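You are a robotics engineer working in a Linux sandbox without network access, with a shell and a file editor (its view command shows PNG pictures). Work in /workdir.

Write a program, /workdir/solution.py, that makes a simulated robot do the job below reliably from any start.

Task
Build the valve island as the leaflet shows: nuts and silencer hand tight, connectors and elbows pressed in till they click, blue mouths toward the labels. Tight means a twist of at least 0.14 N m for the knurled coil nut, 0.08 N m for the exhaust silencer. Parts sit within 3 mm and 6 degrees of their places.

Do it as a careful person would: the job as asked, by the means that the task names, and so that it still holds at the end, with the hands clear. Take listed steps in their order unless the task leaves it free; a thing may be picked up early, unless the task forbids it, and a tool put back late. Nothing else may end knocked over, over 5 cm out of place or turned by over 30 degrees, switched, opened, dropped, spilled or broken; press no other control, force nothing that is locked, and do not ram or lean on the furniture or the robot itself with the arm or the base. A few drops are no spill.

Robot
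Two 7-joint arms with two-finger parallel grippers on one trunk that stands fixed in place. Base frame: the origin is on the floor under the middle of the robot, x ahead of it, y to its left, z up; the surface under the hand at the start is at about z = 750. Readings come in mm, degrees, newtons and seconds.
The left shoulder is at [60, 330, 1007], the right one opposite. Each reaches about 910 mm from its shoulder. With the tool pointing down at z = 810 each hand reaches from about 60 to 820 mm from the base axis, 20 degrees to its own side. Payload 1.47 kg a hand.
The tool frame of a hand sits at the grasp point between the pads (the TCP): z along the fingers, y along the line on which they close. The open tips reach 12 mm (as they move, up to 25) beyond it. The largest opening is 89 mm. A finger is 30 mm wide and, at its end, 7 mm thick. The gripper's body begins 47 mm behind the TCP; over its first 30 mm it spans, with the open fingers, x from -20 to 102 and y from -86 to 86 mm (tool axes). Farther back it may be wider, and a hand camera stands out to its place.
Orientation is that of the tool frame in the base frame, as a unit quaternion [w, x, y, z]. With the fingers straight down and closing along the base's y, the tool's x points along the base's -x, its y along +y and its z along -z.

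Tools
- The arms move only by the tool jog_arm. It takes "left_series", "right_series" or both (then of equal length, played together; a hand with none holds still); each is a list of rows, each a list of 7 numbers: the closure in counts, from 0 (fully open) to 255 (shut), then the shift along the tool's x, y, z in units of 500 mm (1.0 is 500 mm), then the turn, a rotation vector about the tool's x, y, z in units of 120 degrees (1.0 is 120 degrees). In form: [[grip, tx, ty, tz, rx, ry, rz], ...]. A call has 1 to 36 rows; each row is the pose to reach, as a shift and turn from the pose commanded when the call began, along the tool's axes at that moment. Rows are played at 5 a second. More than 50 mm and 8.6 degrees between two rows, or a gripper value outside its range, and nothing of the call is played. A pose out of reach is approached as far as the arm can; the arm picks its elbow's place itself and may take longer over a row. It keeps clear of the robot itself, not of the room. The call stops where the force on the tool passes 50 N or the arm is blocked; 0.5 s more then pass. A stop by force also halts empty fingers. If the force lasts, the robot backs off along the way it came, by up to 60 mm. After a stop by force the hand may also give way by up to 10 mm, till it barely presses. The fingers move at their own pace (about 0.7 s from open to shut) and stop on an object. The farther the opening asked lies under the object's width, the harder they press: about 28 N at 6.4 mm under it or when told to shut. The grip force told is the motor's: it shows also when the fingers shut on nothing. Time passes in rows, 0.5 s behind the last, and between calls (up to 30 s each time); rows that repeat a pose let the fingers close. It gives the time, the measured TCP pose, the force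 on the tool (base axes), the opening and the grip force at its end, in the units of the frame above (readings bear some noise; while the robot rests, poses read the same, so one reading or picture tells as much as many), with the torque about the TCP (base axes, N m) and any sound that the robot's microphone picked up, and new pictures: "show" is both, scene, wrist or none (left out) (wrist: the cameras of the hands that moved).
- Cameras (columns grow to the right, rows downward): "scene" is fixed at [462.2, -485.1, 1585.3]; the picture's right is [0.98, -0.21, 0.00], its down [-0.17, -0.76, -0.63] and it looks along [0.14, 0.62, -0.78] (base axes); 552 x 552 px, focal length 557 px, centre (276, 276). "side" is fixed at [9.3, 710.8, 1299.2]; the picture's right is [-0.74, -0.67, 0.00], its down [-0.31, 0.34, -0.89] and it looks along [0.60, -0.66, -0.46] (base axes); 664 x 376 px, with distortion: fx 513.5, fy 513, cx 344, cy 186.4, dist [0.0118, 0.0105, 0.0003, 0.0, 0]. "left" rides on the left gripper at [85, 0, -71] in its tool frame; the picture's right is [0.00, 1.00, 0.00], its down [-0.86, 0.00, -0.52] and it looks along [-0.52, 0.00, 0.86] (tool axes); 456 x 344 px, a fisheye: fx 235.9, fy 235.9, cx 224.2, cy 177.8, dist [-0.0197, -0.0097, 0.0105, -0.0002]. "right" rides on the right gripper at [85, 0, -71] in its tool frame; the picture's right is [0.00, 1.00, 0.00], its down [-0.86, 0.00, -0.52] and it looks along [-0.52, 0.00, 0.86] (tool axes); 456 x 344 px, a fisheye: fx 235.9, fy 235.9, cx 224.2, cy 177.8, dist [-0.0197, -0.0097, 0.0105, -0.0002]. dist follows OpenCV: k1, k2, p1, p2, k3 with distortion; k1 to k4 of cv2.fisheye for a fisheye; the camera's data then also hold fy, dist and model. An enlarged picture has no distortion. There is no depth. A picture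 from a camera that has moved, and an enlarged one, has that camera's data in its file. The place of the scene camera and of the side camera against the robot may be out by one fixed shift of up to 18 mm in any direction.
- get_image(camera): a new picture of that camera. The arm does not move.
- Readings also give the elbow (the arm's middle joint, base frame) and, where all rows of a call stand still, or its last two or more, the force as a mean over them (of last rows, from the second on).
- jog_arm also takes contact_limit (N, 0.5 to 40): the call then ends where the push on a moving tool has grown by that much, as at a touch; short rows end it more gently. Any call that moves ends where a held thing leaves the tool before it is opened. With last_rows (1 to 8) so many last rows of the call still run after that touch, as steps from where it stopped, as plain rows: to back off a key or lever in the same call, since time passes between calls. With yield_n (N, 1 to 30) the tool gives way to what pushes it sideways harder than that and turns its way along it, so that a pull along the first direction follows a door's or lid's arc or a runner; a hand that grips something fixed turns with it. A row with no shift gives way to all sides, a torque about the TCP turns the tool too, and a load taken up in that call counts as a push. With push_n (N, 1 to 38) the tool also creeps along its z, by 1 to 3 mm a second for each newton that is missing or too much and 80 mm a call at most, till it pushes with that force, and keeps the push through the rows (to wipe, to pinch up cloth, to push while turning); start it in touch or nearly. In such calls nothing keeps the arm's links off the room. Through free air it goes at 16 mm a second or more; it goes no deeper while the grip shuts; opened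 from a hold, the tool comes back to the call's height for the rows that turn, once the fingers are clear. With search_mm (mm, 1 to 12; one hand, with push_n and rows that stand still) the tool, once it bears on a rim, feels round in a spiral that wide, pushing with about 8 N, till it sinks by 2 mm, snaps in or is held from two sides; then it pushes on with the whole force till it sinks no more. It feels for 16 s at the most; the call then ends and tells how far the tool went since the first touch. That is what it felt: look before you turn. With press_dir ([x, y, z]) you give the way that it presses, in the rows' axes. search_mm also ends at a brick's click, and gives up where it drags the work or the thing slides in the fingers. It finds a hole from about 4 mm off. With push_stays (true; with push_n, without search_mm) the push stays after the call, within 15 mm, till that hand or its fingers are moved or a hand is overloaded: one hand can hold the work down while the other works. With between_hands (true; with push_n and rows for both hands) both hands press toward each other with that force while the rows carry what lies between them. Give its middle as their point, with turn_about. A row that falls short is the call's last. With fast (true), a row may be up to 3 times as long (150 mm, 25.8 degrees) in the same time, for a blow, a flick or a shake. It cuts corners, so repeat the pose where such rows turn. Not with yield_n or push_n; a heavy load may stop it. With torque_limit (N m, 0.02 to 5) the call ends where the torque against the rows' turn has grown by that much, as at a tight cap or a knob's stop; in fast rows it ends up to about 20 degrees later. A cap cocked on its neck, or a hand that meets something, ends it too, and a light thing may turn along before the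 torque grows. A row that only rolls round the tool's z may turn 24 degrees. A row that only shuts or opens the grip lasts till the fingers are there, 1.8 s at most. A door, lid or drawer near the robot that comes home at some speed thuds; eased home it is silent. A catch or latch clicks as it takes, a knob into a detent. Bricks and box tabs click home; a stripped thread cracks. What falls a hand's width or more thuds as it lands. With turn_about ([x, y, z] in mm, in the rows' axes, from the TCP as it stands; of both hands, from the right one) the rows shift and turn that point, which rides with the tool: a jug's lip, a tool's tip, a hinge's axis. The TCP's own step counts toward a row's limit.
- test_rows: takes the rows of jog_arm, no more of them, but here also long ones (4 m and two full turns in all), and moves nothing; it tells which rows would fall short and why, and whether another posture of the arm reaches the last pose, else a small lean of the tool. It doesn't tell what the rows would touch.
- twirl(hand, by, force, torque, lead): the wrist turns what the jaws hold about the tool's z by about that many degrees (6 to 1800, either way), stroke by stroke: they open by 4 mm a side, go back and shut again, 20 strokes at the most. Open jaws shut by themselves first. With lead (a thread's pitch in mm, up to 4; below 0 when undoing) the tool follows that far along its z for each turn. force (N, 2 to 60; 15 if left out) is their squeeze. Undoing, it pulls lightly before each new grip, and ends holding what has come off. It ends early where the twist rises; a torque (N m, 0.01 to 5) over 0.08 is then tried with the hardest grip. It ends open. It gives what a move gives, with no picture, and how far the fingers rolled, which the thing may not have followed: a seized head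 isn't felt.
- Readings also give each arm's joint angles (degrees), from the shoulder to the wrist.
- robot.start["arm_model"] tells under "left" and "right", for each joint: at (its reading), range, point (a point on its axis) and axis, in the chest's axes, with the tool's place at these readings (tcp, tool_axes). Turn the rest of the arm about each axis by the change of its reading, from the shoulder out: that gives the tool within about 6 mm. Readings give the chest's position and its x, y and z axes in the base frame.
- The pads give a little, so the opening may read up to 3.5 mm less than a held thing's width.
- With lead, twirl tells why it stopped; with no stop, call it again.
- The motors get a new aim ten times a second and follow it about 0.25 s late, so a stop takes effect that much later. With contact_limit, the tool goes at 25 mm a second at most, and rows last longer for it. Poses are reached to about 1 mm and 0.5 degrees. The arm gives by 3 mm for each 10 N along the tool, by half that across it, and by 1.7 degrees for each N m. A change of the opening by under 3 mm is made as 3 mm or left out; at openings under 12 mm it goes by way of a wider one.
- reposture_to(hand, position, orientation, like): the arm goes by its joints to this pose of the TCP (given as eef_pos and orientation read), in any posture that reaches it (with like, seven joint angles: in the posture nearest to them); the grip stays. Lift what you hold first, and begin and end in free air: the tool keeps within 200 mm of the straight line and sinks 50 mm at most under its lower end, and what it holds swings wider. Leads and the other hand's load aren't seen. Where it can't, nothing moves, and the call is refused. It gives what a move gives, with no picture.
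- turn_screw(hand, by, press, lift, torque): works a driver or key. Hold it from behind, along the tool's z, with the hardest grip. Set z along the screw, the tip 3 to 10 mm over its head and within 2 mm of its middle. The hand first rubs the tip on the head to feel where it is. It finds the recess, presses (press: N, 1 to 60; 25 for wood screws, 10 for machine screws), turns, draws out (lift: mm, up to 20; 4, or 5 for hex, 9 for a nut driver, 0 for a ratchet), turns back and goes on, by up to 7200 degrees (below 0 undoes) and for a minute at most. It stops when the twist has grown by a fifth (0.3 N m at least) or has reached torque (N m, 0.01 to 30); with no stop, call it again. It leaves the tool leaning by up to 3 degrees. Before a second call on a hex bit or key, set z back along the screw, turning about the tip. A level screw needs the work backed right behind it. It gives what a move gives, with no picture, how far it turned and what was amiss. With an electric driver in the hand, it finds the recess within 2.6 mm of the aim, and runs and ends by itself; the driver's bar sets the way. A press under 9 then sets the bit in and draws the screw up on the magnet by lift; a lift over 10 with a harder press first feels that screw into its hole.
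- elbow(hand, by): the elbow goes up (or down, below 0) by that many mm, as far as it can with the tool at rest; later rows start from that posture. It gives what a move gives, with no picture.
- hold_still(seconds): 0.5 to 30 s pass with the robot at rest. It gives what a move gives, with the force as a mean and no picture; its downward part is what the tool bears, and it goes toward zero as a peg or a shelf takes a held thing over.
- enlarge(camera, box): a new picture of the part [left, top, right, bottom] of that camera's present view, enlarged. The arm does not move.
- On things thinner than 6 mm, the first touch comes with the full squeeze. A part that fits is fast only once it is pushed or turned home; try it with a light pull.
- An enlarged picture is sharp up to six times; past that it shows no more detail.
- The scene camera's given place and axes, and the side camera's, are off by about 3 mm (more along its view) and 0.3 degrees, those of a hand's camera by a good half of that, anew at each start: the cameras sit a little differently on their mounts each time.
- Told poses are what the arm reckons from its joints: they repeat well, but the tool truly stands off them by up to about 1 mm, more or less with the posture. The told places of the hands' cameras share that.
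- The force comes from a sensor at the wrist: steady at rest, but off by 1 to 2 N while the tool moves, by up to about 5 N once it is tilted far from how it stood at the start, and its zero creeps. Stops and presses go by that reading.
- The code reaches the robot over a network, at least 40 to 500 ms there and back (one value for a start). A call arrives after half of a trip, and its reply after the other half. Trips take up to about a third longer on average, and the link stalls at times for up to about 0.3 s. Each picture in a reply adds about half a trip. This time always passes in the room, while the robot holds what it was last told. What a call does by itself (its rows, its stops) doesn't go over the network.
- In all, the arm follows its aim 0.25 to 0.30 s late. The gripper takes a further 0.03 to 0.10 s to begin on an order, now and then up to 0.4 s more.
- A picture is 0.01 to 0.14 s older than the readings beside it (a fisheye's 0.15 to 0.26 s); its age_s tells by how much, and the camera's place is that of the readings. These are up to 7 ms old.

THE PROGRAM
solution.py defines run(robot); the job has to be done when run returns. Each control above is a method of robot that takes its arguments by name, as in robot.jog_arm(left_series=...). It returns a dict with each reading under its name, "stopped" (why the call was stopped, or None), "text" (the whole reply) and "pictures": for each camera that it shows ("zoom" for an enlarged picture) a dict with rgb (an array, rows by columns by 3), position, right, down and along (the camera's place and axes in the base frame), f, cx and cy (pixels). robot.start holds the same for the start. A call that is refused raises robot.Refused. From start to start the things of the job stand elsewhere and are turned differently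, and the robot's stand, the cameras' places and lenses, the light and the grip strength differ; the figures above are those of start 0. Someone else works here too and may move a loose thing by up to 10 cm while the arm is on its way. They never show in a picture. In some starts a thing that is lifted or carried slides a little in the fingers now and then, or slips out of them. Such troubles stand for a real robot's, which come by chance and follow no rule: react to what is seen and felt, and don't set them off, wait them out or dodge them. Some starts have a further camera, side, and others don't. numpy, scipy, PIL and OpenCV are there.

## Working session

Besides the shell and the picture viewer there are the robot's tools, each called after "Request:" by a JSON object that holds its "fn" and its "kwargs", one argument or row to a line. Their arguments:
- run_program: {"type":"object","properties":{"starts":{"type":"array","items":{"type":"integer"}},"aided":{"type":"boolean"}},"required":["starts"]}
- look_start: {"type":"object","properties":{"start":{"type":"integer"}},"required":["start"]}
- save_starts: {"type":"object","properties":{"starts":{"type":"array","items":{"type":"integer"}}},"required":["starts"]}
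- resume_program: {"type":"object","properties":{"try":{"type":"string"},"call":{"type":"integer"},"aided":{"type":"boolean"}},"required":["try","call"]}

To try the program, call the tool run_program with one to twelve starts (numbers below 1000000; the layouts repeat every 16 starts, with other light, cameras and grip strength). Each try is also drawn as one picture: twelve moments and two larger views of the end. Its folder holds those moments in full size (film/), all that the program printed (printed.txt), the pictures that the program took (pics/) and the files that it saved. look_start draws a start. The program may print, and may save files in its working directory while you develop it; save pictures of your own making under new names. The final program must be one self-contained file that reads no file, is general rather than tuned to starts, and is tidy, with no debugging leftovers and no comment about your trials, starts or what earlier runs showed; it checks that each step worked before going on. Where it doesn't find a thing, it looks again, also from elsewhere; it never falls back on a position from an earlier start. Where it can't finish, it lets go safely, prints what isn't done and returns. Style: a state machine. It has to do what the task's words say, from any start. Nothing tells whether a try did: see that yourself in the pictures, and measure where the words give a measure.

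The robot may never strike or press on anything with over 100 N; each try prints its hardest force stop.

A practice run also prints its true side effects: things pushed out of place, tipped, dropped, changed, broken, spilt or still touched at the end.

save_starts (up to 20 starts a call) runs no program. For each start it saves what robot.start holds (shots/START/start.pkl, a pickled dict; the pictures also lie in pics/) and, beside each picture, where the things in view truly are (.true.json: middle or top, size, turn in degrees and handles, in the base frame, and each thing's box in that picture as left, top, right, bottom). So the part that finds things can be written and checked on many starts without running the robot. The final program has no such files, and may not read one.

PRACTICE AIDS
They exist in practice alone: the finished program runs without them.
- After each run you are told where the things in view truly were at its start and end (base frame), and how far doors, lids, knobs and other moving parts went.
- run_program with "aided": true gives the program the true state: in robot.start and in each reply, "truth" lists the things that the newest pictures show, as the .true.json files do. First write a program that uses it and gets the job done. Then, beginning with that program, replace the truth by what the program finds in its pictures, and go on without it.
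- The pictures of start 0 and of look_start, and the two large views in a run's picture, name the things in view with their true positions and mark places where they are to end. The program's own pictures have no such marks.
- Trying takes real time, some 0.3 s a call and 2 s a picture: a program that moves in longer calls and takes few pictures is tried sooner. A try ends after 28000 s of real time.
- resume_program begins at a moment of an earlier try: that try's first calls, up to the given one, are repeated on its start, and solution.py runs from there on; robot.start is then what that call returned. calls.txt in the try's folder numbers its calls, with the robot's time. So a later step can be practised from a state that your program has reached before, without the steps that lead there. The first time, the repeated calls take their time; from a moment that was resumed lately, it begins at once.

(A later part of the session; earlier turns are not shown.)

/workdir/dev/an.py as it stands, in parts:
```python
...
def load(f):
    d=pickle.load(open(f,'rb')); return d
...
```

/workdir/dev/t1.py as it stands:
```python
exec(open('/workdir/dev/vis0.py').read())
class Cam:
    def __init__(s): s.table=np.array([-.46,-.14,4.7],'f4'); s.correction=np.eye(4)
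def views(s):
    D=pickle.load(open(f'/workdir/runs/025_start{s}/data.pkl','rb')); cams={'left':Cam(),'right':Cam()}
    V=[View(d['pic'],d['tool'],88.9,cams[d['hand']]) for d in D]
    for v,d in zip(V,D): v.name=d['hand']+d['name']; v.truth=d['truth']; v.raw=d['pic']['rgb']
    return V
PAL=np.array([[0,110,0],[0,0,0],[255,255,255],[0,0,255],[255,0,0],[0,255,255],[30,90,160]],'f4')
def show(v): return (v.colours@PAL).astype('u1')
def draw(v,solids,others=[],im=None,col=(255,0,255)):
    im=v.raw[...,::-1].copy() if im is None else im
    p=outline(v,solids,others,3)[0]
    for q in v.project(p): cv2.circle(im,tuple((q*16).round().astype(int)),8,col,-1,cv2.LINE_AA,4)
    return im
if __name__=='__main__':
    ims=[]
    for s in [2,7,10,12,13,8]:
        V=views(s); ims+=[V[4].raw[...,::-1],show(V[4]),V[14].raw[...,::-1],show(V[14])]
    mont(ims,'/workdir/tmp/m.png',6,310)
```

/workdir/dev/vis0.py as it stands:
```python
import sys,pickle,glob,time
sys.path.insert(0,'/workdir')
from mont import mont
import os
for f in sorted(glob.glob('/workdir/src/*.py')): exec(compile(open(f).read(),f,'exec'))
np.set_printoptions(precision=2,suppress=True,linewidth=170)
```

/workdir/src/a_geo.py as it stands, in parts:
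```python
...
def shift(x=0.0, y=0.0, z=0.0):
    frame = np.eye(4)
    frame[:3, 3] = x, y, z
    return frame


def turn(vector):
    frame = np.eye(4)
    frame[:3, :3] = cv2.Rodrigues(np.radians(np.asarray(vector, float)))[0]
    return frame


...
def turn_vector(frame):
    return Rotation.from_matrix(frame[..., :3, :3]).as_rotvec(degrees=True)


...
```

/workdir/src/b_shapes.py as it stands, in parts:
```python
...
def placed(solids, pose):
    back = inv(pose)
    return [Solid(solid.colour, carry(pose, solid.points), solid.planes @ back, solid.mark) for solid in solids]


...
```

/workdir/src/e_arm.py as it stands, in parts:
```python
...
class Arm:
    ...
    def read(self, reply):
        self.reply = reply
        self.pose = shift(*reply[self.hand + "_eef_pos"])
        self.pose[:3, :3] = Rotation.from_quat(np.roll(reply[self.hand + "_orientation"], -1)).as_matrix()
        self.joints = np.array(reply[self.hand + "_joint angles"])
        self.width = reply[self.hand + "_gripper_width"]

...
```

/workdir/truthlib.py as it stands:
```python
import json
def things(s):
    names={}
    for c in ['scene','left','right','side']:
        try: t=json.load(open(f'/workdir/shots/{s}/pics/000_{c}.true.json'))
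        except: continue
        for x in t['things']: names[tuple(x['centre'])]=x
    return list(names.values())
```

```bash
cd /workdir && cat runs/024*/printed.txt | cut -c1-210; echo; cat runs/023*/printed.txt | cut -c1-210; echo; cat runs/021*/printed.txt | cut -c1-200 | tail -n 24; cat dev/e11.py
```

```text
roll -290 23.9 {} tool yaw 109.8 nut -103.0 M 0.0 w 31.5  
line       t178.1 p[562.9 161.5 837.9] e[0.9 0.  0. ][ 0.05  0.01 -0.28] F[-0.4, 0.0, -0.2] M[-0.01, -0.05, 0.0] w31.5/0.1 J[27, 21, -9, 113, 5, 46, 125]  
grip       t179.5 p[562.6 161.5 837.7] e[ 0.6  0.  -0.2][ 0.05  0.01 -0.28] F[-0.1, 0.1, -0.1] M[-0.01, -0.04, -0.03] w20.3/28.7 J[27, 21, -9, 113, 5, 46, 125]  
roll 2 23.9 {} tool yaw 107.8 nut -104.0 M 0.07 w 20.6  
roll 2 23.9 {} tool yaw 105.9 nut -106.0 M 0.07 w 20.6  
roll 2 23.9 {} tool yaw 104.0 nut -108.0 M 0.04 w 20.6  
roll 2 23.9 {} tool yaw 101.9 nut -110.0 M 0.12 w 20.6  
roll 2 23.9 {} tool yaw 100.0 nut -112.0 M 0.11 w 20.6  
roll 2 23.9 {} tool yaw 98.0 nut -113.0 M 0.07 w 20.6  
roll 2 23.9 {} tool yaw 95.8 nut -115.0 M 0.13 w 20.6  
roll 2 23.9 {} tool yaw 93.7 nut -116.0 M 0.14 w 20.6  
roll 2 23.9 {} tool yaw 91.9 nut -118.0 M 0.11 w 20.6  
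roll 2 23.9 {} tool yaw 89.9 nut -119.0 M 0.14 w 20.6  
roll 2 23.9 {} tool yaw 88.1 nut -120.0 M 0.09 w 20.6  
roll 2 23.9 {} tool yaw 85.7 nut -120.0 M 0.15 w 20.6  
roll 2 23.9 {} tool yaw 83.7 nut -121.0 M 0.1 w 20.6  
roll 2 23.9 {} tool yaw 81.8 nut -121.0 M 0.14 w 20.6  
roll 2 23.9 {} tool yaw 79.7 nut -121.0 M 0.1 w 20.6  
roll 2 23.9 {} tool yaw 77.8 nut -121.0 M 0.09 w 20.6  
roll 12 1 {'torque_limit': 0.16} tool yaw 65.8 nut -122.0 M 0.12 w 20.6  
roll 48 4 {'torque_limit': 0.16} tool yaw 17.8 nut -124.0 M 0.08 w 20.6  
roll 60 12 {'torque_limit': 0.16} tool yaw -42.3 nut -129.0 M 0.04 w 20.6  
roll 60 23.9 {'torque_limit': 0.16} tool yaw -55.3 nut -129.0 M -0.06 w 20.6 stopped in row 2 (left hand):  
roll 60 23.9 {'torque_limit': 0.2} tool yaw -76.8 nut -130.0 M -0.07 w 20.6 stopped in row 2 (left hand):  
roll 60 23.9 {'torque_limit': 0.25} tool yaw -136.5 nut -131.0 M 0.07 w 20.6  
grip       t206.9 p[563.1 162.  837.2] e[0.6 0.1 0.1][0.2  0.16 0.3 ] F[-0.1, -0.1, -0.4] M[0.01, 0.0, -0.01] w29.7/0.0 J[-8, 23, 28, 112, -14, 48, -108]  
line       t207.9 p[563.1 162.  837.2] e[0.6 0.1 0.1][0.2  0.16 0.3 ] F[-0.1, -0.2, -0.5] M[0.02, 0.0, -0.01] w29.7/0.1 J[-8, 23, 28, 112, -14, 48, -108]  
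roll -100 23.9 {} tool yaw -36.4 nut -131.0 M 0.0 w 29.7  
grip       t210.9 p[562.5 161.5 837.2] e[ 0.  -0.4  0.1][-0.1   0.09  0.4 ] F[-0.2, -0.5, -0.3] M[-0.04, -0.02, 0.07] w20.6/27.8 J[7, 21, 12, 113, -6, 46, -14]  
roll -6 1 {'torque_limit': 0.05} tool yaw -36.0 nut -131.0 M 0.15 w 20.6 stopped in row 3 (left hand):  
roll -6 1 {'torque_limit': 0.08} tool yaw -35.6 nut -131.0 M 0.09 w 20.6 stopped in row 3 (left hand):  
roll -6 1 {'torque_limit': 0.12} tool yaw -34.7 nut -131.0 M 0.15 w 20.6 stopped in row 3 (left hand):  
roll -6 1 {'torque_limit': 0.16} tool yaw -29.3 nut -131.0 M -0.01 w 20.3  
roll -6 1 {'torque_limit': 0.2} tool yaw -23.5 nut -130.0 M -0.13 w 20.6  

tq0.11     t263.7 p[556.5 -19.2 817.2] e[-0.1  0.3  0.1][-0.    0.01 -3.24] F[0.0, 0.1, 0.0] M[-0.02, 0.01, -0.01] w24.8/0.0 J[63, 38, -38, 98, 29, 54, 80] the twist at the wrist rose to the torque asked for ['
   TRUTH knurled coil nut [396.0, 8.0, 756.0] 139.0 0 [750.0, 763.0]
tq0.14     t275.4 p[556.6 -19.4 817.2] e[ 0.1 -0.2  0. ][-0.01  0.04 -9.47] F[0.0, 0.1, -0.1] M[-0.02, -0.01, -0.01] w24.8/0.0 J[64, 39, -39, 98, 30, 54, 88] the twist at the wrist rose to the torque asked for 
   TRUTH knurled coil nut [396.0, 8.0, 756.0] 139.0 0 [750.0, 763.0]
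tq0.18     t290.8 p[556.6 -19.5 817.1] e[ 0.  -0.1 -0.1][  0.06   0.1  -62.41] F[-0.2, -0.1, 0.0] M[0.01, -0.02, -0.01] w24.8/0.0 J[63, 38, -37, 98, 28, 53, 152]  ['fingers rolled: 60.0', 'strokes: 2']
   TRUTH knurled coil nut [396.0, 8.0, 756.0] 139.0 0 [750.0, 763.0]
tq0.22     t304.3 p[556.5 -19.7 817.2] e[-0.1 -0.2  0.1][ -0.02  -0.1  -14.69] F[0.0, -0.1, -0.1] M[0.01, 0.0, 0.0] w24.8/0.0 J[60, 36, -33, 99, 24, 52, 169]  ['fingers rolled: 60.0', 'strokes: 1']
   TRUTH knurled coil nut [396.0, 8.0, 756.0] 139.0 0 [750.0, 763.0]
tq0.3      t317.9 p[556.1 -19.9 817.7] e[-0.4 -0.2  0.5][-0.03  0.11  0.83] F[-0.3, 0.3, 0.0] M[-0.04, -0.04, -0.01] w24.8/0.0 J[56, 35, -29, 99, 21, 51, 170]  ['fingers rolled: 60.0', 'strokes: 1']
   TRUTH knurled coil nut [396.0, 8.0, 756.0] 139.0 0 [750.0, 763.0]
tq0.5      t330.3 p[556.3 -19.9 818. ] e[0.2 0.  0.3][0.11 0.03 1.06] F[-0.1, 0.1, -0.1] M[-0.02, -0.02, -0.01] w24.8/0.1 J[56, 35, -28, 99, 20, 51, 169]  ['fingers rolled: 60.0', 'strokes: 1']
   TRUTH knurled coil nut [396.0, 8.0, 756.0] 139.0 0 [750.0, 763.0]
tq1.0      t342.9 p[555.8 -19.9 818.6] e[-0.5  0.   0.6][-0.11 -0.03  1.2 ] F[0.2, 0.4, 0.1] M[-0.07, 0.03, 0.0] w24.8/0.0 J[55, 34, -27, 99, 20, 51, 169]  ['fingers rolled: 60.0', 'strokes: 1']
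   TRUTH knurled coil nut [396.0, 8.0, 756.0] 139.0 0 [750.0, 763.0]

tw         t202.1 p[562.  161.5 841.6] e[0. 0. 0.][0.01 0.01 0.13] F[-0.1, 0.5, -0.1] M[-0.11, 0.08, 0.04] w20.3/28.2 J[5, 20, 14, 113, -6, 46, -23]  
tw         t203.2 p[562.  161.6 841.6] e[0.  0.1 0. ][-0.15 -0.04 -0.  ] F[0.9, 0.0, -0.3] M[0.01, -0.01, 0.11] w20.6/27.9 J[5, 20, 14, 113, -7, 46, -26]  
tw         t204.2 p[562.  161.6 841.6] e[0.  0.1 0. ][-0.17 -0.03  0.08] F[0.2, -0.2, -0.3] M[-0.06, 0.01, 0.11] w20.6/27.7 J[4, 20, 15, 113, -7, 46, -29]  
tw         t205.2 p[562.1 161.6 841.7] e[0.1 0.1 0.1][-0.18 -0.02  0.1 ] F[0.3, 0.1, -0.3] M[-0.01, 0.03, 0.15] w20.6/27.5 J[4, 20, 15, 113, -7, 47, -32]  
tw         t206.2 p[562.1 161.7 841.7] e[0.1 0.2 0.1][-0.3   0.05 -0.12] F[-0.1, 0.2, -0.5] M[-0.05, 0.0, 0.09] w20.6/27.8 J[4, 20, 16, 113, -7, 47, -35]  
tw         t207.2 p[562.1 161.8 841.7] e[0.1 0.3 0.1][-0.31  0.06  0.05] F[-0.3, 0.2, -0.5] M[-0.02, 0.02, 0.08] w20.6/28.0 J[3, 20, 16, 113, -7, 47, -38]  
tw         t208.2 p[562.1 161.6 841.7] e[0.1 0.1 0.1][-0.13 -0.05  0.12] F[-0.1, 0.1, -0.4] M[0.02, -0.06, 0.03] w20.6/28.1 J[3, 20, 17, 113, -8, 47, -41]  
tw         t209.2 p[562.  161.8 841.7] e[0.  0.3 0.1][-0.24  0.03  0.22] F[1.1, 0.1, -0.2] M[-0.05, -0.01, 0.13] w20.6/27.7 J[2, 20, 17, 113, -8, 47, -43]  
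tw         t210.2 p[562.1 161.8 841.7] e[0.1 0.3 0.1][-0.25  0.04  0.33] F[1.0, -0.1, -0.4] M[-0.06, 0.06, 0.11] w20.3/27.9 J[2, 21, 18, 113, -8, 47, -46]  
tw         t211.2 p[562.1 161.9 841.7] e[0.1 0.4 0.1][-0.27  0.05  0.12] F[-0.9, 0.5, 0.1] M[-0.04, -0.04, 0.11] w20.6/28.2 J[1, 21, 18, 113, -8, 47, -49]  
tw         t212.3 p[562.  161.8 841.7] e[0.  0.3 0.1][-0.1  -0.08  0.1 ] F[0.2, -0.3, -0.6] M[-0.05, 0.07, 0.09] w20.6/27.9 J[1, 21, 18, 113, -9, 47, -52]  
tw         t213.3 p[562.  162.  841.7] e[0.  0.5 0.1][-0.04  0.02  0.25] F[-0.1, 0.5, -0.3] M[0.02, -0.1, 0.08] w20.6/28.0 J[1, 21, 19, 113, -9, 47, -55]  
tw         t214.3 p[562.1 161.9 841.7] e[0.1 0.4 0.1][-0.13 -0.06  0.08] F[0.0, 0.0, -0.4] M[-0.01, -0.08, 0.07] w20.6/27.8 J[0, 21, 20, 113, -9, 47, -58]  
tw         t215.3 p[562.1 162.  841.7] e[0.1 0.5 0.1][-0.14 -0.05  0.  ] F[0.1, 0.2, -0.4] M[-0.05, -0.02, 0.1] w20.6/28.4 J[0, 21, 20, 113, -9, 47, -61]  
tw         t216.3 p[562.3 162.3 841.7] e[0.3 0.8 0.1][-0.16 -0.04  0.16] F[0.1, 0.6, 0.1] M[-0.08, 0.05, 0.01] w20.6/28.0 J[-1, 21, 20, 113, -10, 47, -63]  
tw         t217.3 p[562.3 161.8 841.7] e[0.3 0.3 0.1][-0.17 -0.03  0.08] F[0.3, 0.5, -0.1] M[0.03, -0.04, 0.07] w20.6/28.1 J[-1, 21, 21, 113, -10, 47, -66]  
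tw         t218.3 p[562.1 161.7 841.9] e[0.1 0.2 0.3][-0.19 -0.02  0.08] F[0.6, -0.1, -0.1] M[-0.05, 0.04, 0.09] w20.6/27.9 J[-2, 21, 21, 113, -10, 47, -69]  
tw         t219.4 p[562.2 162.1 841.9] e[0.2 0.6 0.3][-0.2  -0.01 -0.  ] F[-0.8, 0.7, 0.2] M[-0.05, -0.05, 0.12] w20.6/27.4 J[-2, 21, 22, 113, -10, 47, -72]  
tw         t220.4 p[562.2 162.2 841.9] e[0.2 0.7 0.3][-0.22  0.01  0.31] F[0.4, 0.0, -0.2] M[-0.02, -0.03, 0.09] w20.6/28.0 J[-2, 21, 22, 113, -10, 47, -75]  
tw         t221.4 p[562.  161.7 841.9] e[0.  0.2 0.3][-0.32 -0.05  0.22] F[0.2, 0.6, -0.4] M[-0.06, -0.02, 0.09] w20.6/27.7 J[-3, 21, 23, 113, -11, 47, -78]  
tw         t222.4 p[562.  161.4 842. ] e[ 0.  -0.1  0.4][-0.27 -0.13  0.03] F[0.3, 0.2, -0.3] M[-0.02, 0.06, 0.11] w20.6/28.0 J[-3, 21, 23, 113, -11, 47, -80]  
tw         t223.4 p[562.1 161.7 842. ] e[0.1 0.2 0.4][-0.19 -0.05  0.  ] F[-0.4, 0.8, 0.2] M[-0.06, -0.02, 0.09] w20.6/28.0 J[-4, 21, 24, 113, -11, 47, -83]  
tw         t224.5 p[562.1 161.7 842. ] e[0.1 0.2 0.4][-0.27  0.06 -0.05] F[-0.3, 0.2, -0.1] M[-0.01, 0.01, 0.11] w20.6/27.4 J[-4, 22, 24, 113, -11, 47, -86]  
tw         t225.5 p[562.  161.5 842. ] e[0.  0.  0.4][ 0.16 -0.2   0.13] F[0.6, -0.7, -0.3] M[-0.02, -0.01, 0.11] w20.3/27.8 J[-4, 21, 25, 113, -12, 47, -88]  
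def run(robot):
    h='right' if robot.start['right_eef_pos'][2]<900 else 'left'
    a=A(robot,h,g=counts(robot.start[h+'_gripper_width']))
    for tq in ((.18,.22,.26,.3,.4,.6,1.) if h=='left' else (.11,.14,.18,.22,.3,.5,1.)):
        r=a.call('twirl',f'tq{tq}',hand=h,by=60,force=15,torque=tq); a.cmd=a.meas(); a.hand(f't{tq}',25)
        tr(a,'nut',a.cmd[:3,3])
```

```bash
cd /workdir && grep -v TRUTH runs/022*/printed.txt | cut -c1-330; grep TRUTH runs/022*/printed.txt; tail -n 4 runs/011*/printed.txt | cut -c1-300; grep twirl runs/011*/calls.txt | cut -c1-200; cat dev/e6.py; cat runs/020*/printed.txt | cut -c1-150 | head -32
```

```text
tq0.18     t200.4 p[562.1 161.5 841.8] e[0.1 0.  0.2][  0.43  -0.49 -59.83] F[0.0, 0.2, -0.5] M[-0.05, 0.01, 0.0] w31.8/0.0 J[0, 21, 20, 114, -9, 46, -60]  ['fingers rolled: 60.0', 'strokes: 1']
tq0.22     t215.7 p[562.5 162.  842.2] e[0.4 0.5 0.4][  0.49  -0.14 -31.43] F[-0.2, 0.1, -0.3] M[-0.02, -0.03, 0.0] w31.5/0.1 J[-5, 22, 25, 113, -12, 47, -90]  ['fingers rolled: 60.0', 'strokes: 2']
tq0.26     t223.9 p[562.3 161.6 842.2] e[-0.2 -0.4  0. ][  0.6   -0.32 -59.97] F[0.0, 0.1, -0.3] M[-0.03, -0.01, 0.0] w31.5/0.1 J[-14, 24, 35, 113, -18, 48, -146]  ['fingers rolled: 60.0', 'strokes: 1']
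tq0.3      t237.9 p[562.3 161.4 842. ] e[ 0.  -0.2 -0.2][0.22 0.01 1.26] F[0.0, 0.1, -0.4] M[-0.01, 0.01, 0.0] w31.8/0.1 J[-13, 24, 34, 113, -18, 48, -145]  ['fingers rolled: 60.0', 'strokes: 2']
tq0.4      t251.1 p[562.2 161.5 842.1] e[-0.1  0.1  0.1][-0.46 -0.13  1.26] F[-0.1, 0.3, -0.3] M[-0.06, -0.01, 0.0] w31.8/0.0 J[-14, 23, 35, 113, -17, 48, -144]  ['fingers rolled: 60.0', 'strokes: 2']
tq0.6      t264.0 p[562.4 161.5 842.7] e[0.2 0.  0.6][0.1  0.12 0.92] F[0.4, 0.3, -0.2] M[-0.05, 0.06, -0.01] w31.8/0.1 J[-20, 26, 42, 113, -22, 49, -140]  ['fingers rolled: 60.0', 'strokes: 2']
tq1.0      t276.9 p[562.5 161.2 842.9] e[ 0.1 -0.3  0.2][-0.12 -0.    1.26] F[-0.1, 0.4, -0.3] M[-0.06, 0.0, 0.0] w31.8/0.1 J[-19, 25, 41, 113, -22, 49, -139]  ['fingers rolled: 60.0', 'strokes: 2']
   TRUTH knurled coil nut [562.0, 162.0, 818.0] -125.0 0 [812.0, 825.0]
   TRUTH knurled coil nut [562.0, 162.0, 818.0] -126.0 0 [812.0, 825.0]
   TRUTH knurled coil nut [562.0, 162.0, 818.0] -127.0 0 [812.0, 825.0]
   TRUTH knurled coil nut [562.0, 162.0, 818.0] -127.0 0 [812.0, 825.0]
   TRUTH knurled coil nut [562.0, 162.0, 818.0] -128.0 0 [812.0, 825.0]
   TRUTH knurled coil nut [562.0, 162.0, 818.0] -128.0 0 [812.0, 825.0]
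   TRUTH knurled coil nut [562.0, 162.0, 818.0] -128.0 0 [812.0, 825.0]
{'stopped': None, 'time': 173.8, 'chest position': [-0.0, 0.1, 1007.2], 'chest axes': [[1.0, 0.0, 0.0], [0.0, 1.0, 0.0], [0.0, 0.0, 1.0]], 'fingers rolled': 720.0, 'strokes': 5}
twirl      t193.6 p[562.1 161.4 841.8] e[0.  0.  0.2][ -1.    0.7 154.8] F[-0.1, 0.0, -0.6] M[0.0, -0.01, 0.0] w31.8/0.1 J[8, 20, 11, 113, -5, 46, -4] the twist at the wrist rose to the torque asked for ['fingers rolled: 11.0', 'strokes: 2', 'stopped: the twist at the wrist rose to the torque asked 
[{'name': 'knurled coil nut', 'centre': [396.0, 8.0, 756.0], 'size': [21.0, 21.0, 13.0], 'yaw': 139.0, 'tilt': 0, 'foot_top_z': [750.0, 763.0]}, {'name': 'knurled coil nut', 'centre': [562.0, 162.0, 818.0], 'size': [21.0, 21.0, 13.0], 'yaw': -124.0, 'tilt': 0, 'foot_top_z': [812.0, 825.0]}, {'name':
{'stopped': 'the twist at the wrist rose to the torque asked for', 'time': 193.6, 'chest position': [-0.0, 0.1, 1007.2], 'chest axes': [[1.0, 0.0, 0.0], [0.0, 1.0, 0.0], [0.0, 0.0, 1.0]], 'fingers rolled': 11.0, 'strokes': 2}
30 80.2 s twirl
31 126.9 s twirl
33 173.8 s twirl
35 193.6 s twirl
def run(robot):
    a=A(robot,'left',g=counts(31.5))
    print(robot.start.keys())
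    for i in range(3):
        r=a.call('twirl',hand='left',by=720,force=15,torque=.18,lead=1.); a.cmd=a.meas(); a.hand(f'nut_twirled{i}')
        print([t for t in r['truth'] if 'nut' in t['name']] if 'truth' in r else None)
        print({k:v for k,v in r.items() if not k.startswith(('left','right','truth','text','pictures'))})
        if 'stop' in r['text'] or 'twist' in r['text']: break
grip       t254.4 p[556.6 -19.5 817.1] e[0. 0. 0.][ 0. -0.  0.] F[-0.5, 0.6, -0.2] M[-0.1, -0.08, 0.0] w15.7/27.9 J[63, 38, -38, 98, 29, 54, 76]  
tw         t255.4 p[556.6 -19.4 817.1] e[0.  0.1 0. ][ 0.   -0.01  0.49] F[-0.3, 0.3, -0.3] M[-0.09, -0.07, 0.13] w15.7/27.5 J[63, 38, -38, 98, 29, 54
tw         t256.4 p[556.6 -19.4 817.1] e[0.  0.1 0. ][ 0.01 -0.03  0.43] F[-0.3, 0.1, 0.0] M[-0.01, -0.04, 0.1] w15.7/28.2 J[64, 39, -39, 98, 29, 54, 
tw         t257.4 p[556.6 -19.4 817.1] e[0.  0.1 0. ][ 0.01 -0.04  0.54] F[-0.3, 0.3, 0.0] M[-0.02, -0.01, 0.12] w15.7/27.4 J[64, 39, -39, 98, 30, 54,
tw         t258.4 p[556.6 -19.3 817.1] e[0.  0.2 0. ][ 0.01 -0.05  0.52] F[-0.6, 0.4, 0.1] M[-0.05, -0.08, 0.13] w15.7/27.9 J[64, 39, -40, 98, 30, 54,
tw         t259.4 p[556.5 -19.  817.1] e[-0.1  0.5  0. ][ 0.03 -0.23  0.49] F[0.0, 0.8, 0.6] M[-0.08, -0.05, 0.16] w16.1/28.0 J[65, 39, -40, 98, 31, 5
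tw         t260.5 p[556.6 -19.  817.1] e[0.  0.5 0. ][ 0.1  -0.15  0.65] F[0.0, 0.3, 0.3] M[-0.02, -0.04, 0.12] w16.1/27.7 J[65, 39, -40, 98, 31, 54, 
tw         t261.5 p[556.6 -19.2 817.1] e[0.  0.3 0. ][ 0.1  -0.17  0.64] F[-0.1, 0.3, 0.4] M[-0.07, -0.02, 0.1] w16.1/27.6 J[66, 40, -41, 98, 31, 54, 
tw         t262.5 p[556.7 -19.  817.1] e[0.1 0.5 0. ][ 0.1  -0.18  0.55] F[0.3, 1.0, 0.3] M[-0.09, 0.0, 0.06] w16.1/27.4 J[66, 40, -41, 98, 32, 54, 98
tw         t263.5 p[556.5 -19.2 817.1] e[-0.1  0.3  0. ][-0.15  0.05  0.39] F[-0.5, -0.3, 0.1] M[-0.01, -0.05, 0.06] w16.1/27.4 J[66, 40, -42, 97, 32,
tw         t264.5 p[556.5 -19.1 817.1] e[-0.1  0.4  0. ][-0.15 -0.12  0.47] F[-0.1, 0.2, -0.1] M[-0.01, -0.03, 0.1] w15.7/28.0 J[67, 40, -42, 97, 32, 
tw         t265.5 p[556.5 -19.  817.1] e[-0.1  0.5  0. ][-0.15 -0.13  0.47] F[-0.2, 0.5, 0.0] M[-0.05, -0.04, 0.13] w15.7/28.2 J[67, 40, -43, 97, 33, 
tw         t266.5 p[556.3 -18.8 817. ] e[-0.3  0.7 -0.1][-0.07 -0.23  0.88] F[0.0, 0.7, 0.0] M[-0.04, -0.05, 0.12] w16.1/28.2 J[67, 41, -43, 97, 33, 5
tw         t267.6 p[556.1 -19.3 817.1] e[-0.5  0.2  0. ][-0.   -0.33  0.54] F[-0.1, 0.7, 0.2] M[-0.02, -0.07, 0.13] w16.1/28.1 J[68, 41, -44, 98, 34, 
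tw         t268.6 p[556.4 -19.4 817.1] e[-0.2  0.1  0. ][-0.06 -0.09  0.29] F[-0.4, 1.0, 0.2] M[-0.12, -0.05, 0.13] w16.1/28.3 J[68, 41, -44, 97, 34, 
tw         t269.6 p[556.4 -19.5 817.1] e[-0.2  0.   0. ][-0.06 -0.1   0.43] F[-0.7, 0.2, 0.0] M[-0.04, -0.11, 0.12] w16.1/27.8 J[68, 41, -45, 97, 35, 
tw         t270.6 p[556.4 -19.3 817.1] e[-0.2  0.2  0. ][ 0.01 -0.2   0.31] F[0.3, 0.3, -0.2] M[0.01, -0.06, 0.08] w16.1/27.8 J[69, 41, -45, 98, 35, 5
tw         t271.6 p[556.5 -19.3 817.1] e[-0.1  0.2  0. ][ 0.16 -0.25  0.42] F[0.2, 0.4, 0.1] M[-0.03, 0.01, 0.07] w16.1/27.7 J[69, 42, -46, 98, 35, 56
tw         t272.6 p[556.5 -19.4 817.1] e[-0.1  0.1  0. ][-0.16 -0.19  0.53] F[-0.6, 0.4, 0.0] M[-0.08, -0.05, 0.11] w15.7/27.5 J[69, 42, -46, 97, 36, 
tw         t273.6 p[556.6 -19.4 817.1] e[0.  0.1 0. ][ 0.04 -0.08  0.5 ] F[-0.3, 0.1, 0.1] M[-0.09, -0.12, 0.1] w15.7/27.4 J[69, 42, -46, 97, 36, 57, 
tw         t274.6 p[556.6 -19.3 817.2] e[0.  0.2 0.1][ 0.1  -0.2   0.42] F[-0.3, -0.2, -0.1] M[-0.02, -0.04, 0.17] w16.1/28.2 J[71, 43, -48, 97, 38, 5
tw         t275.7 p[556.6 -19.3 817.2] e[0.  0.2 0.1][ 0.09 -0.21  0.6 ] F[0.0, 0.7, -0.1] M[-0.11, -0.03, 0.09] w16.1/28.0 J[71, 43, -49, 97, 38, 57,
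tw         t276.7 p[556.7 -19.2 817.2] e[0.1 0.3 0.1][ 0.09 -0.48  0.62] F[0.2, 0.4, -0.2] M[-0.05, -0.02, 0.1] w16.1/28.2 J[72, 43, -49, 97, 39, 57, 
tw         t277.7 p[556.6 -19.4 817.1] e[0.  0.1 0. ][-0.11 -0.08  0.45] F[-0.2, 0.4, -0.1] M[-0.09, -0.02, 0.08] w16.1/27.5 J[72, 44, -50, 97, 39, 58
tw         t278.7 p[556.5 -19.5 817.1] e[-0.1  0.   0. ][-0.07 -0.2   0.57] F[-0.8, -0.2, -0.2] M[-0.05, -0.07, 0.06] w16.1/28.2 J[72, 44, -50, 97, 39
tw         t279.7 p[556.7 -19.5 817.1] e[0.1 0.  0. ][-0.   -0.06  0.34] F[-0.2, 0.4, 0.3] M[-0.04, -0.06, 0.0] w15.7/27.6 J[72, 44, -50, 97, 40, 58, 
tw         t280.7 p[556.8 -19.3 817.1] e[0.2 0.2 0. ][ 0.04 -0.18  0.55] F[0.1, 0.5, 0.0] M[-0.08, -0.13, 0.1] w15.7/28.0 J[72, 44, -51, 97, 40, 58, 1
tw         t281.7 p[556.8 -19.3 817.1] e[0.2 0.2 0. ][-0.04 -0.34  0.87] F[-0.2, 0.6, 0.2] M[-0.08, -0.08, 0.15] w16.1/27.5 J[73, 45, -51, 97, 41, 58,
tw         t282.8 p[556.7 -19.5 817.1] e[0.1 0.  0. ][ 0.03 -0.2   0.5 ] F[-1.3, -0.2, 0.0] M[-0.01, -0.08, 0.12] w16.1/27.4 J[73, 45, -52, 97, 41, 58
tw         t283.8 p[556.6 -19.5 817.2] e[0.  0.  0.1][ 0.06 -0.33  0.63] F[-0.6, -0.1, 0.3] M[-0.05, -0.04, 0.1] w16.1/27.6 J[73, 45, -52, 97, 41, 59,
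tw         t284.8 p[556.5 -19.6 817.1] e[-0.1 -0.1  0. ][ 0.06 -0.34  0.66] F[-0.9, -0.2, 0.0] M[-0.07, -0.06, 0.1] w16.1/27.8 J[74, 45, -52, 97, 42, 
```

```bash
cd /workdir && grep -h -i -E "reach|short" runs/*/printed.txt | cut -c1-420 | head -5; echo; grep -h -i -E "snap|click|heard" runs/*/printed.txt | cut -c1-420 | head -8; echo; cat dev/e10.py; grep -v TRUTH runs/017*/printed.txt | cut -c1-230 | tail -n 30
```

```text
{'stopped': None, 'text': 'left hand would fall short: row 1, 2, 3 (row 1: joint 7 at its end (1 is at the shoulder); short by 1.0 mm and 47.0 degrees; another posture of the arm reaches the last pose)', 'left hand would fall short': 'row 1, 2, 3 (row 1: joint 7 at its end (1 is at the shoulder); short by 1.0 mm and 47.0 degrees; another posture of the arm reaches the last pose)', 'truth': [{'name': 'valve coil', 'ce
{'stopped': None, 'text': 'every row is in reach', 'every row is in reach': '', 'truth': [{'name': 'valve coil', 'centre': [707.0, 233.0, 765.0], 'size': [22.0, 60.0, 30.0], 'yaw': 31.0, 'tilt': 0, 'foot_top_z': [750.0, 780.0]}, {'name': 'valve coil', 'centre': [398.0, 377.0, 765.0], 'size': [22.0, 60.0, 30.0], 'yaw': 133.0, 'tilt': 0, 'foot_top_z': [750.0, 780.0]}, {'name': 'valve coil', 'centre': [654.0, 416.0, 765
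{'stopped': None, 'text': 'left hand would fall short: row 1, 2 (row 1: the arm is stretched; short by 40.0 mm and 0.0 degrees; no clear posture reaches the last pose from here)', 'left hand would fall short': 'row 1, 2 (row 1: the arm is stretched; short by 40.0 mm and 0.0 degrees; no clear posture reaches the last pose from here)', 'truth': [{'name': 'valve coil', 'centre': [707.0, 233.0, 765.0], 'size': [22.0, 60.
   t 82.2 [499.6, 399.9, 950.2] [0.002, 0.501, 0.866, 0.0] F [0.1, 0.2, -0.4] M [-0.02, 0.02, 0.0] w 88.9 0.0 J [-38.7, -4.2, 29.0, 123.9, 2.5, 59.6, 108.8] | None | ['left hand out of reach, approached as far as the arm can: row 1']

press      t72.5 p[596.8 160.8 825.3] e[ 0.  -0.2  6.9][ 0. -0. -0.] F[-2.9, 0.6, 10.8] M[0.05, 0.18, 0.0] w22.0/27.8 J[17, 27, 1, 105, 0, 48, 18]  ['heard: snap']
push       t141.0 p[528.1 160.9 815. ] e[ 0.5  0.  -2. ][-0.11 -0.46 -0.  ] F[-10.7, 3.3, 24.3] M[0.16, 0.16, 0.02] w14.0/28.3 J[17, 18, 3, 122, -2, 40, -159]  ['heard: snap']

def roll(a,deg,dz=0,w=None,label='roll',**k):
    if w is not None: a.g=counts(w)
    n=int(np.ceil(abs(deg)/23.9)); rows=[[a.g,0,0,dz*i/n/500,0,0,deg*i/n/120] for i in range(1,n+1)]
    a.cmd=a.cmd@shift(z=dz)@Rz(deg); r=a.call('jog_arm',label,right_series=np.array(rows,float).tolist(),**k)
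    if r['stopped']: a.cmd=a.meas()
    print('     ',[l for l in r['text'].split('\n') if 'allow' in l or 'stopped' in l or 'short' in l])
    return r
def run(robot):
    a=A(robot,'left',g=counts(26))
    a.up(120); a.go(shift(300,450,1000)@DOWN@Rz(180),[-20,-30,0,130,0,70,0])
    last=a.last; a=A(robot,'right',g=0); a.last.update(last); a.cmd=a.meas()
    S=shift(680.7,-160.1,764.7)@Rz(-90); G=vg(np.eye(4),16,18,1)
    a.go(shift(z=90)@S@G); a.line(S@G,28); a.grip(0); a.up(70); a.hand('s0')
    T=MAN@shift(181,-6,0)@Rz(-178)@G
    a.go(shift(z=70)@T,[32,20,0,100,0,55,-150]); a.line(shift(z=4)@T); a.hand('s1')
    a.line(shift(z=-9)@T,step=1,contact_limit=4); a.hand('s2')
    for i in range(9):
        r=roll(a,300,0.8,torque_limit=.05)
        if r['stopped']: break
        a.grip(23,hold=0); roll(a,-300,label='back'); a.grip(0,hold=0)
    a.hand('s3')
    a.call('twirl',hand='right',by=360,force=15,torque=.11,lead=1.); a.cmd=a.meas(); a.hand('s4'); a.up(50); a.hand('s5')
press      t74.9 p[596.8 160.8 825.3] e[ 0.  -0.2  9.9][ 0. -0. -0.] F[-5.5, 1.5, 15.5] M[0.07, 0.25, -0.02] w22.0/28.0 J[17, 27, 1, 105, 0, 48, 18]  
press      t76.1 p[596.8 160.8 825.3] e[ 0.  -0.2 11.4][ 0. -0. -0.] F[-7.2, 2.2, 18.9] M[0.09, 0.32, -0.03] w22.0/28.3 J[17, 27, 1, 105, 0, 48, 18]  
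press      t77.3 p[596.8 160.7 825.3] e[ 0.  -0.3 12.9][ 0. -0. -0.] F[-8.2, 2.4, 20.5] M[0.1, 0.34, -0.04] w22.0/27.8 J[17, 27, 1, 105, 0, 48, 18]  
press      t78.5 p[596.9 160.7 825.2] e[ 0.1 -0.3 14.3][ 0. -0. -0.] F[-10.0, 3.1, 23.9] M[0.1, 0.36, -0.03] w22.0/27.9 J[17, 27, 1, 105, 0, 48, 18]  
line       t79.7 p[596.6 160.8 825.3] e[-0.3  0.1  0.1][ 0.11  0.11 -0.  ] F[-0.3, 0.2, 0.9] M[0.01, 0.0, 0.0] w22.0/28.1 J[17, 27, 1, 105, 0, 48, 18]  
grip       t80.9 p[596.6 160.9 825.3] e[-0.3  0.2  0.1][ 0. -0. -0.] F[0.0, 0.1, -0.3] M[0.0, 0.02, 0.0] w31.8/0.0 J[17, 27, 1, 105, 0, 48, 18]  
line       t82.1 p[596.6 160.9 885.7] e[-0.3  0.2  0.5][-0.    0.    0.11] F[0.2, 0.2, -0.5] M[-0.02, 0.04, 0.0] w31.8/0.0 J[16, 22, 1, 102, 0, 56, 18]  
line       t83.3 p[597.2 160.5 916. ] e[ 0.3 -0.2  0.8][-0.   -0.11  0.  ] F[0.0, 0.0, -0.1] M[0.0, 0.01, -0.01] w31.8/0.0 J[16, 20, 1, 99, 0, 60, 18]  
best 0 [16.5  36.31  0.57 81.16 -0.38 62.54 21.13] 40.55880189619112
go         t84.5 p[664.5 146.  876.6] e[ 0.3  -0.43  0.4 ][-0.11 -0.    0.13] F[0.0, 0.0, -0.5] M[0.01, -0.01, -0.01] w31.8/0.1 J[17, 36, 0, 81, 0, 63, 21]  
line       t85.9 p[663.8 146.4 776.1] e[-0.4  -0.03 -0.1 ][-0.23 -0.01  0.13] F[0.3, -0.2, -0.1] M[0.03, 0.04, -0.01] w42.0/0.0 J[17, 44, 0, 86, 0, 50, 21]  
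grip       t87.1 p[663.9 146.4 776.4] e[-0.3  -0.03  0.2 ][-0.23 -0.12  0.13] F[0.2, -0.1, -0.1] M[0.01, 0.04, 0.0] w28.7/27.9 J[17, 44, 0, 86, 0, 50, 21]  
line       t88.5 p[664.6 146.4 877.1] e[ 0.4  -0.03  0.9 ][-0.23 -0.12  0.13] F[0.3, 0.1, -0.4] M[0.0, 0.05, 0.01] w28.7/27.3 J[16, 36, 0, 81, 0, 62, 21]  
best 0 [ -0.94   3.25  -0.11 129.15   0.    47.6  -31.06] 166.02275473208115
go         t90.7 p[510.1 338.8 875.7] e[-0.12  0.38 -0.5 ][-0.11  0.03  0.34] F[-0.2, 0.1, -0.6] M[-0.02, -0.03, 0.0] w28.7/27.6 J[-1, 3, 0, 129, 0, 48, -31]  
line       t92.1 p[510.2 338.3 776.6] e[-0.02 -0.12  0.1 ][-0.11  0.03  0.34] F[0.1, 0.2, 0.8] M[-0.02, 0.02, 0.0] w28.7/28.1 J[-1, 16, 0, 133, 0, 32, -31]  
grip       t93.3 p[510.  338.2 776.6] e[-0.22 -0.22  0.1 ][-0.11  0.03 -0.02] F[0.0, 0.0, -0.1] M[0.0, 0.01, -0.01] w41.6/0.2 J[-1, 16, 0, 133, 0, 32, -31]  
line       t94.7 p[510.2 338.2 866.4] e[-0.02 -0.22 -0.1 ][-0.11  0.03 -0.02] F[0.3, 0.3, -0.6] M[-0.05, 0.05, 0.0] w41.6/0.1 J[-1, 4, 0, 130, 0, 46, -31]  
best 0 [ 84.77 -13.71 -87.46 151.05  35.15   5.66 110.04] 1000000000.0
go         t98.4 p[506.8 339.5 839.7] e[-0.4  -0.66  0.28][-0.09 -0.09  0.22] F[-0.3, -0.3, 0.0] M[0.01, -0.01, 0.01] w41.6/0.0 J[84, -13, -87, 151, 39, 6, 108]  
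line       t99.6 p[507.4 340.1 779.6] e[ 0.2  -0.06  0.18][-0.17 -0.07  0.09] F[0.0, 0.0, -0.3] M[-0.01, 0.0, -0.01] w41.6/0.0 J[112, -26, -115, 150, 35, -8, 104]  
grip       t101.2 p[507.5 340.7 780.4] e[0.3  0.54 0.98][ 0.1  -0.26  0.29] F[1.1, 1.3, 2.1] M[-0.01, -0.03, -0.03] w28.7/27.7 J[112, -26, -115, 150, 35, -8, 104]  
line       t102.7 p[507.5 339.7 899.4] e[ 0.3  -0.46 -0.02][-0.11  0.03 -0.03] F[0.2, 0.2, -0.4] M[-0.03, 0.02, -0.05] w28.7/28.1 J[46, -16, -51, 150, 18, 16, 127]  
best 19 [ 38.96  33.6   -0.84 101.09 -90.19  43.83 124.82] 294.3974936255229
go         t106.5 p[657.3   8.9 905.6] e[0.03 0.51 0.11][-0.24 -0.1   0.08] F[-0.1, 0.1, -0.4] M[0.02, -0.04, -0.02] w28.7/27.8 J[39, 30, -1, 102, -87, 44, 121]  
line       t107.9 p[657.2   8.2 809.8] e[-0.07 -0.19  0.31][-0.11  0.08  0.03] F[0.0, 0.3, -0.2] M[0.0, 0.0, -0.04] w28.7/27.4 J[40, 42, -2, 99, -95, 44, 133]  
line       t111.0 p[657.    8.  798.2] e[-0.27 -0.39 -0.29][-0.11  0.08  0.03] F[0.2, 0.2, -0.5] M[0.02, -0.02, -0.02] w28.7/27.6 J[40, 43, -2, 98, -96, 44, 134]  
grip       t112.6 p[657.    8.  798.2] e[-0.27 -0.39 -0.29][-0.07  0.09  0.19] F[0.2, 0.1, -0.4] M[0.02, -0.02, -0.02] w37.4/0.1 J[40, 43, -2, 98, -96, 44, 134]  
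line       t114.0 p[657.3   8.3 868.6] e[ 0.03 -0.09  0.11][-0.11  0.08  0.03] F[-0.1, 0.0, -0.3] M[0.03, -0.02, -0.02] w37.4/0.0 J[39, 34, -1, 101, -90, 44, 126]  
[681.   7.] [  -0.    -0.  -164.7]
```

```bash
cd /workdir && ls runs/025_start0 runs/025_start0/pics | head -20; du -sh runs/025_start0 runs; df -h /workdir | tail -1; python3 - <<'E'
import pickle,cv2,glob,numpy as np
D=pickle.load(open('runs/025_start0/data.pkl','rb'))
print([d['pic']['rgb'].shape for d in D][:9], D[0]['pic'].keys())
f=sorted(glob.glob('runs/025_start0/pics/*zoom*.png')); print(f[:2]); print(abs(cv2.imread(f[0])[...,::-1].astype(int)-D[0]['pic']['rgb']).max())
E
head -5 runs/025_start0/calls.txt; cat runs/025_start0/printed.txt
```

```text
runs/025_start0:
calls.txt
data.pkl
film
film.png
pics
printed.txt
solution.py

runs/025_start0/pics:
000_left.json
000_left.png
000_right.json
000_right.png
000_scene.json
000_scene.png
000_side.json
000_side.png
006_zoom.json
006_zoom.png
21M	runs/025_start0
475M	runs
/dev/vda        252G  2.1G   80G   3% /
[(456, 456, 3), (456, 456, 3), (456, 456, 3), (456, 456, 3), (456, 456, 3), (456, 456, 3), (456, 456, 3), (456, 456, 3), (456, 456, 3)] dict_keys(['position', 'right', 'down', 'along', 'f', 'cx', 'cy', 'age_s', 'rgb'])
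['runs/025_start0/pics/006_zoom.png', 'runs/025_start0/pics/007_zoom.png']
0
1 2.9 s reposture_to
2 5.8 s reposture_to
3 8.7 s reposture_to
4 9.9 s reposture_to
5 10.1 s enlarge
62.7
```

```bash
cd /workdir && cat > dev/t5.py <<'E'
exec(open('/workdir/dev/t1.py').read().split("if __name__")[0])
from truthlib import things
yw=lambda T:np.degrees(np.arctan2(T[1,0],T[0,0])).round(2)
for s in map(int,sys.argv[1:]):
    V=views(s); M0,S0,L=pickle.load(open(f'/workdir/tmp/w{s}.pkl','rb'))
    for h in('left','right'):
        W=[v for v in V if v.name.startswith(h+'m')]; t0=time.time()
        M,sup=fit(MANIFOLD+FIXTURE,M0,W,[],(3,3,0.5,0,0,1),M0@shift(88),(5,3,2,1.5,1,1),(1.5,1.5,1.5,.2,.2,.2))
        c=W[0].camera.correction
        out=[]
        for S in (S0,S0@shift(168)@turn(180*Z)):
            S,su=fit(STRIP,S,W,placed(MANIFOLD+FIXTURE,M),(3,3,0.5,0,0,2),S@shift(84),(5,3,2,1.5,1)); out+=[S[:3,3].round(1),yw(S),round(su,2)]
        print(s,h,len(W),M[:3,3].round(1),yw(M),round(sup,2),c[:3,3].round(1),turn_vector(c).round(2),'%.1fs'%(time.time()-t0),*out)
E
python3 dev/t5.py 0 2 4 5 7 8 9 10 11 12 13 14
```

```text
0 left 3 [612.  211.  782.2] -89.97 0.86 [ 0.5 -1.   2.7] [ 0.19  0.19 -0.01] 0.6s [ 729.4 -111.   772.4] 89.86 0.91 [729.9  57.1 772. ] -90.0 0.96
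0 right 3 [609.9 212.1 781.8] -89.64 0.78 [ 1.6  0.8 -2.6] [0.22 0.01 0.05] 0.6s [ 729.5 -110.   772.5] 90.48 0.91 [728.3  58.2 772. ] -89.48 0.96
2 left 3 [512.1 111.2 782. ] -90.11 0.82 [ 0.4 -0.6 -0.2] [-0.02  0.09 -0.01] 0.7s [ 629.1 -211.   771.6] 89.79 0.86 [629.7 -42.6 771.4] -90.18 0.96
2 right 3 [512.6 110.7 781.8] -90.05 0.82 [-1.6 -0.3 -2.8] [0.01 0.15 0.01] 0.6s [ 630.4 -211.3  770.6] 89.95 0.88 [630.5 -43.1 770.7] -90.01 0.95
4 left 3 [511.1 161.6 781.9] -90.0 0.85 [ 1.9  1.1 -1.5] [0.06 0.01 0.01] 0.6s [ 629.2 -160.4  771. ] 89.95 0.92 [629.3   7.6 771. ] -90.03 0.97
4 right 3 [512.5 161.2 782.1] -90.16 0.86 [-0.3  1.3  1.3] [0.09 0.07 0.01] 0.6s [ 629.4 -161.3  771.4] 89.75 0.92 [630.1   6.8 771.5] -90.23 0.97
5 left 3 [511.8 111.5 781.9] -89.99 0.84 [ 0.2  1.7 -0.8] [ 0.13 -0.05  0.01] 0.6s [ 629.8 -210.4  771.7] 90.03 0.87 [629.7 -42.4 771.6] -89.95 0.95
5 right 3 [512.3 110.8 781.9] -90.13 0.85 [-0.4  1.3 -1. ] [-0.11  0.28  0.  ] 0.6s [ 629.8 -211.7  770.1] 89.85 0.89 [630.1 -43.5 770.6] -90.15 0.97
7 left 3 [562.3  62.  782.1] -90.02 0.87 [-1.6 -0.3  1.7] [ 0.23 -0.06  0.01] 0.4s [ 679.2 -259.3  772. ] 89.84 0.0 [679.7 -91.3 772. ] -90.16 0.0
7 right 3 [561.3  60.6 782. ] -90.24 0.88 [-1.2 -0.5  0.2] [ 0.14  0.05 -0.01] 0.4s [ 679.5 -261.4  772. ] 90.15 0.0 [679.  -93.4 772. ] -89.85 0.0
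8 left 3 [512.   11.9 781.9] -89.93 0.82 [ 0.3 -0.7 -0.9] [0.18 0.17 0.  ] 0.4s [ 633.4 -310.7  772. ] 90.23 0.0 [ 632.7 -142.7  772. ] -89.77 0.0
8 right 3 [512.6  12.2 781.9] -90.01 0.86 [ 2.1  1.  -5.8] [-0.05  0.12  0.01] 0.4s [ 633.4 -310.7  772. ] 90.23 0.0 [ 632.7 -142.7  772. ] -89.77 0.0
9 left 3 [561.3  11.1 782. ] -90.03 0.85 [ 0.8 -0.7 -0.1] [-0.    0.06 -0.04] 0.4s [ 681.5 -308.8  772. ] 90.05 0.0 [ 681.3 -140.8  772. ] -89.95 0.0
9 right 3 [561.   12.8 781.9] -89.88 0.84 [ 2.8  0.1 -1.1] [ 0.04 -0.15 -0.01] 0.4s [ 681.5 -308.8  772. ] 90.05 0.0 [ 681.3 -140.8  772. ] -89.95 0.0
10 left 3 [562.6  61.6 781.8] -90.04 0.9 [ 2.4 -0.4 -2.6] [-0.13  0.08  0.02] 0.6s [ 678.5 -260.1  772. ] 89.4 0.9 [680.2 -92.1 772. ] -90.6 0.9
10 right 3 [561.4  60.5 781.8] -89.86 0.89 [ 1.5 -0.3 -4.5] [ 0.13 -0.05  0.01] 0.4s [ 679.  -261.1  772. ] 88.52 0.0 [683.3 -93.2 772. ] -91.48 0.0
11 left 3 [612.9  13.2 782.1] -89.78 0.82 [-1.  -0.3  1.3] [-0.06 -0.22  0.  ] 0.4s [ 731.6 -312.3  772. ] 89.97 0.0 [ 731.7 -144.3  772. ] -90.03 0.0
11 right 3 [612.6  11.4 781.8] -90.08 0.84 [ 0.6  0.8 -1.7] [-0.13  0.12 -0.02] 0.4s [ 731.6 -312.3  772. ] 89.97 0.0 [ 731.7 -144.3  772. ] -90.03 0.0
12 left 3 [612.9 212.8 781.9] -90.11 0.85 [ 2.2  0.9 -0.9] [-0.17 -0.1   0.04] 0.6s [ 729.1 -109.9  772.4] 89.76 0.84 [730.1  58.4 772. ] -90.23 0.89
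12 right 3 [612.2 210.9 782. ] -90.11 0.87 [-1.2  1.7 -0.2] [0.14 0.02 0.02] 0.6s [ 728.7 -111.8  772.6] 89.92 0.86 [729.   56.4 772.4] -90.08 0.91
13 left 3 [512.  111.4 781.8] -90.13 0.84 [ 3.5  0.2 -1.9] [ 0.1  -0.03  0.  ] 0.6s [ 629.5 -210.8  771.2] 89.93 0.87 [629.8 -42.8 771.1] -90.06 0.94
13 right 3 [512.8 112.3 782.2] -89.99 0.81 [ 0.4 -2.1  2.2] [ 0.    0.2  -0.02] 0.6s [ 630.9 -209.9  771.3] 89.98 0.83 [630.9 -41.9 771.3] -90.0 0.92
14 left 3 [512.6  62.1 781.9] -90.18 0.85 [-0.3  0.7 -0.8] [ 0.02 -0.06  0.02] 0.7s [ 629.1 -260.   771.9] 89.7 0.86 [629.9 -92.  771.9] -90.29 0.86
14 right 3 [512.5  62.2 782.1] -89.85 0.82 [-0.3  0.1  0.9] [-0.03  0.16  0.01] 0.7s [ 631.8 -260.3  770.9] 90.28 0.8 [631.  -92.3 770.9] -89.71 0.81
```

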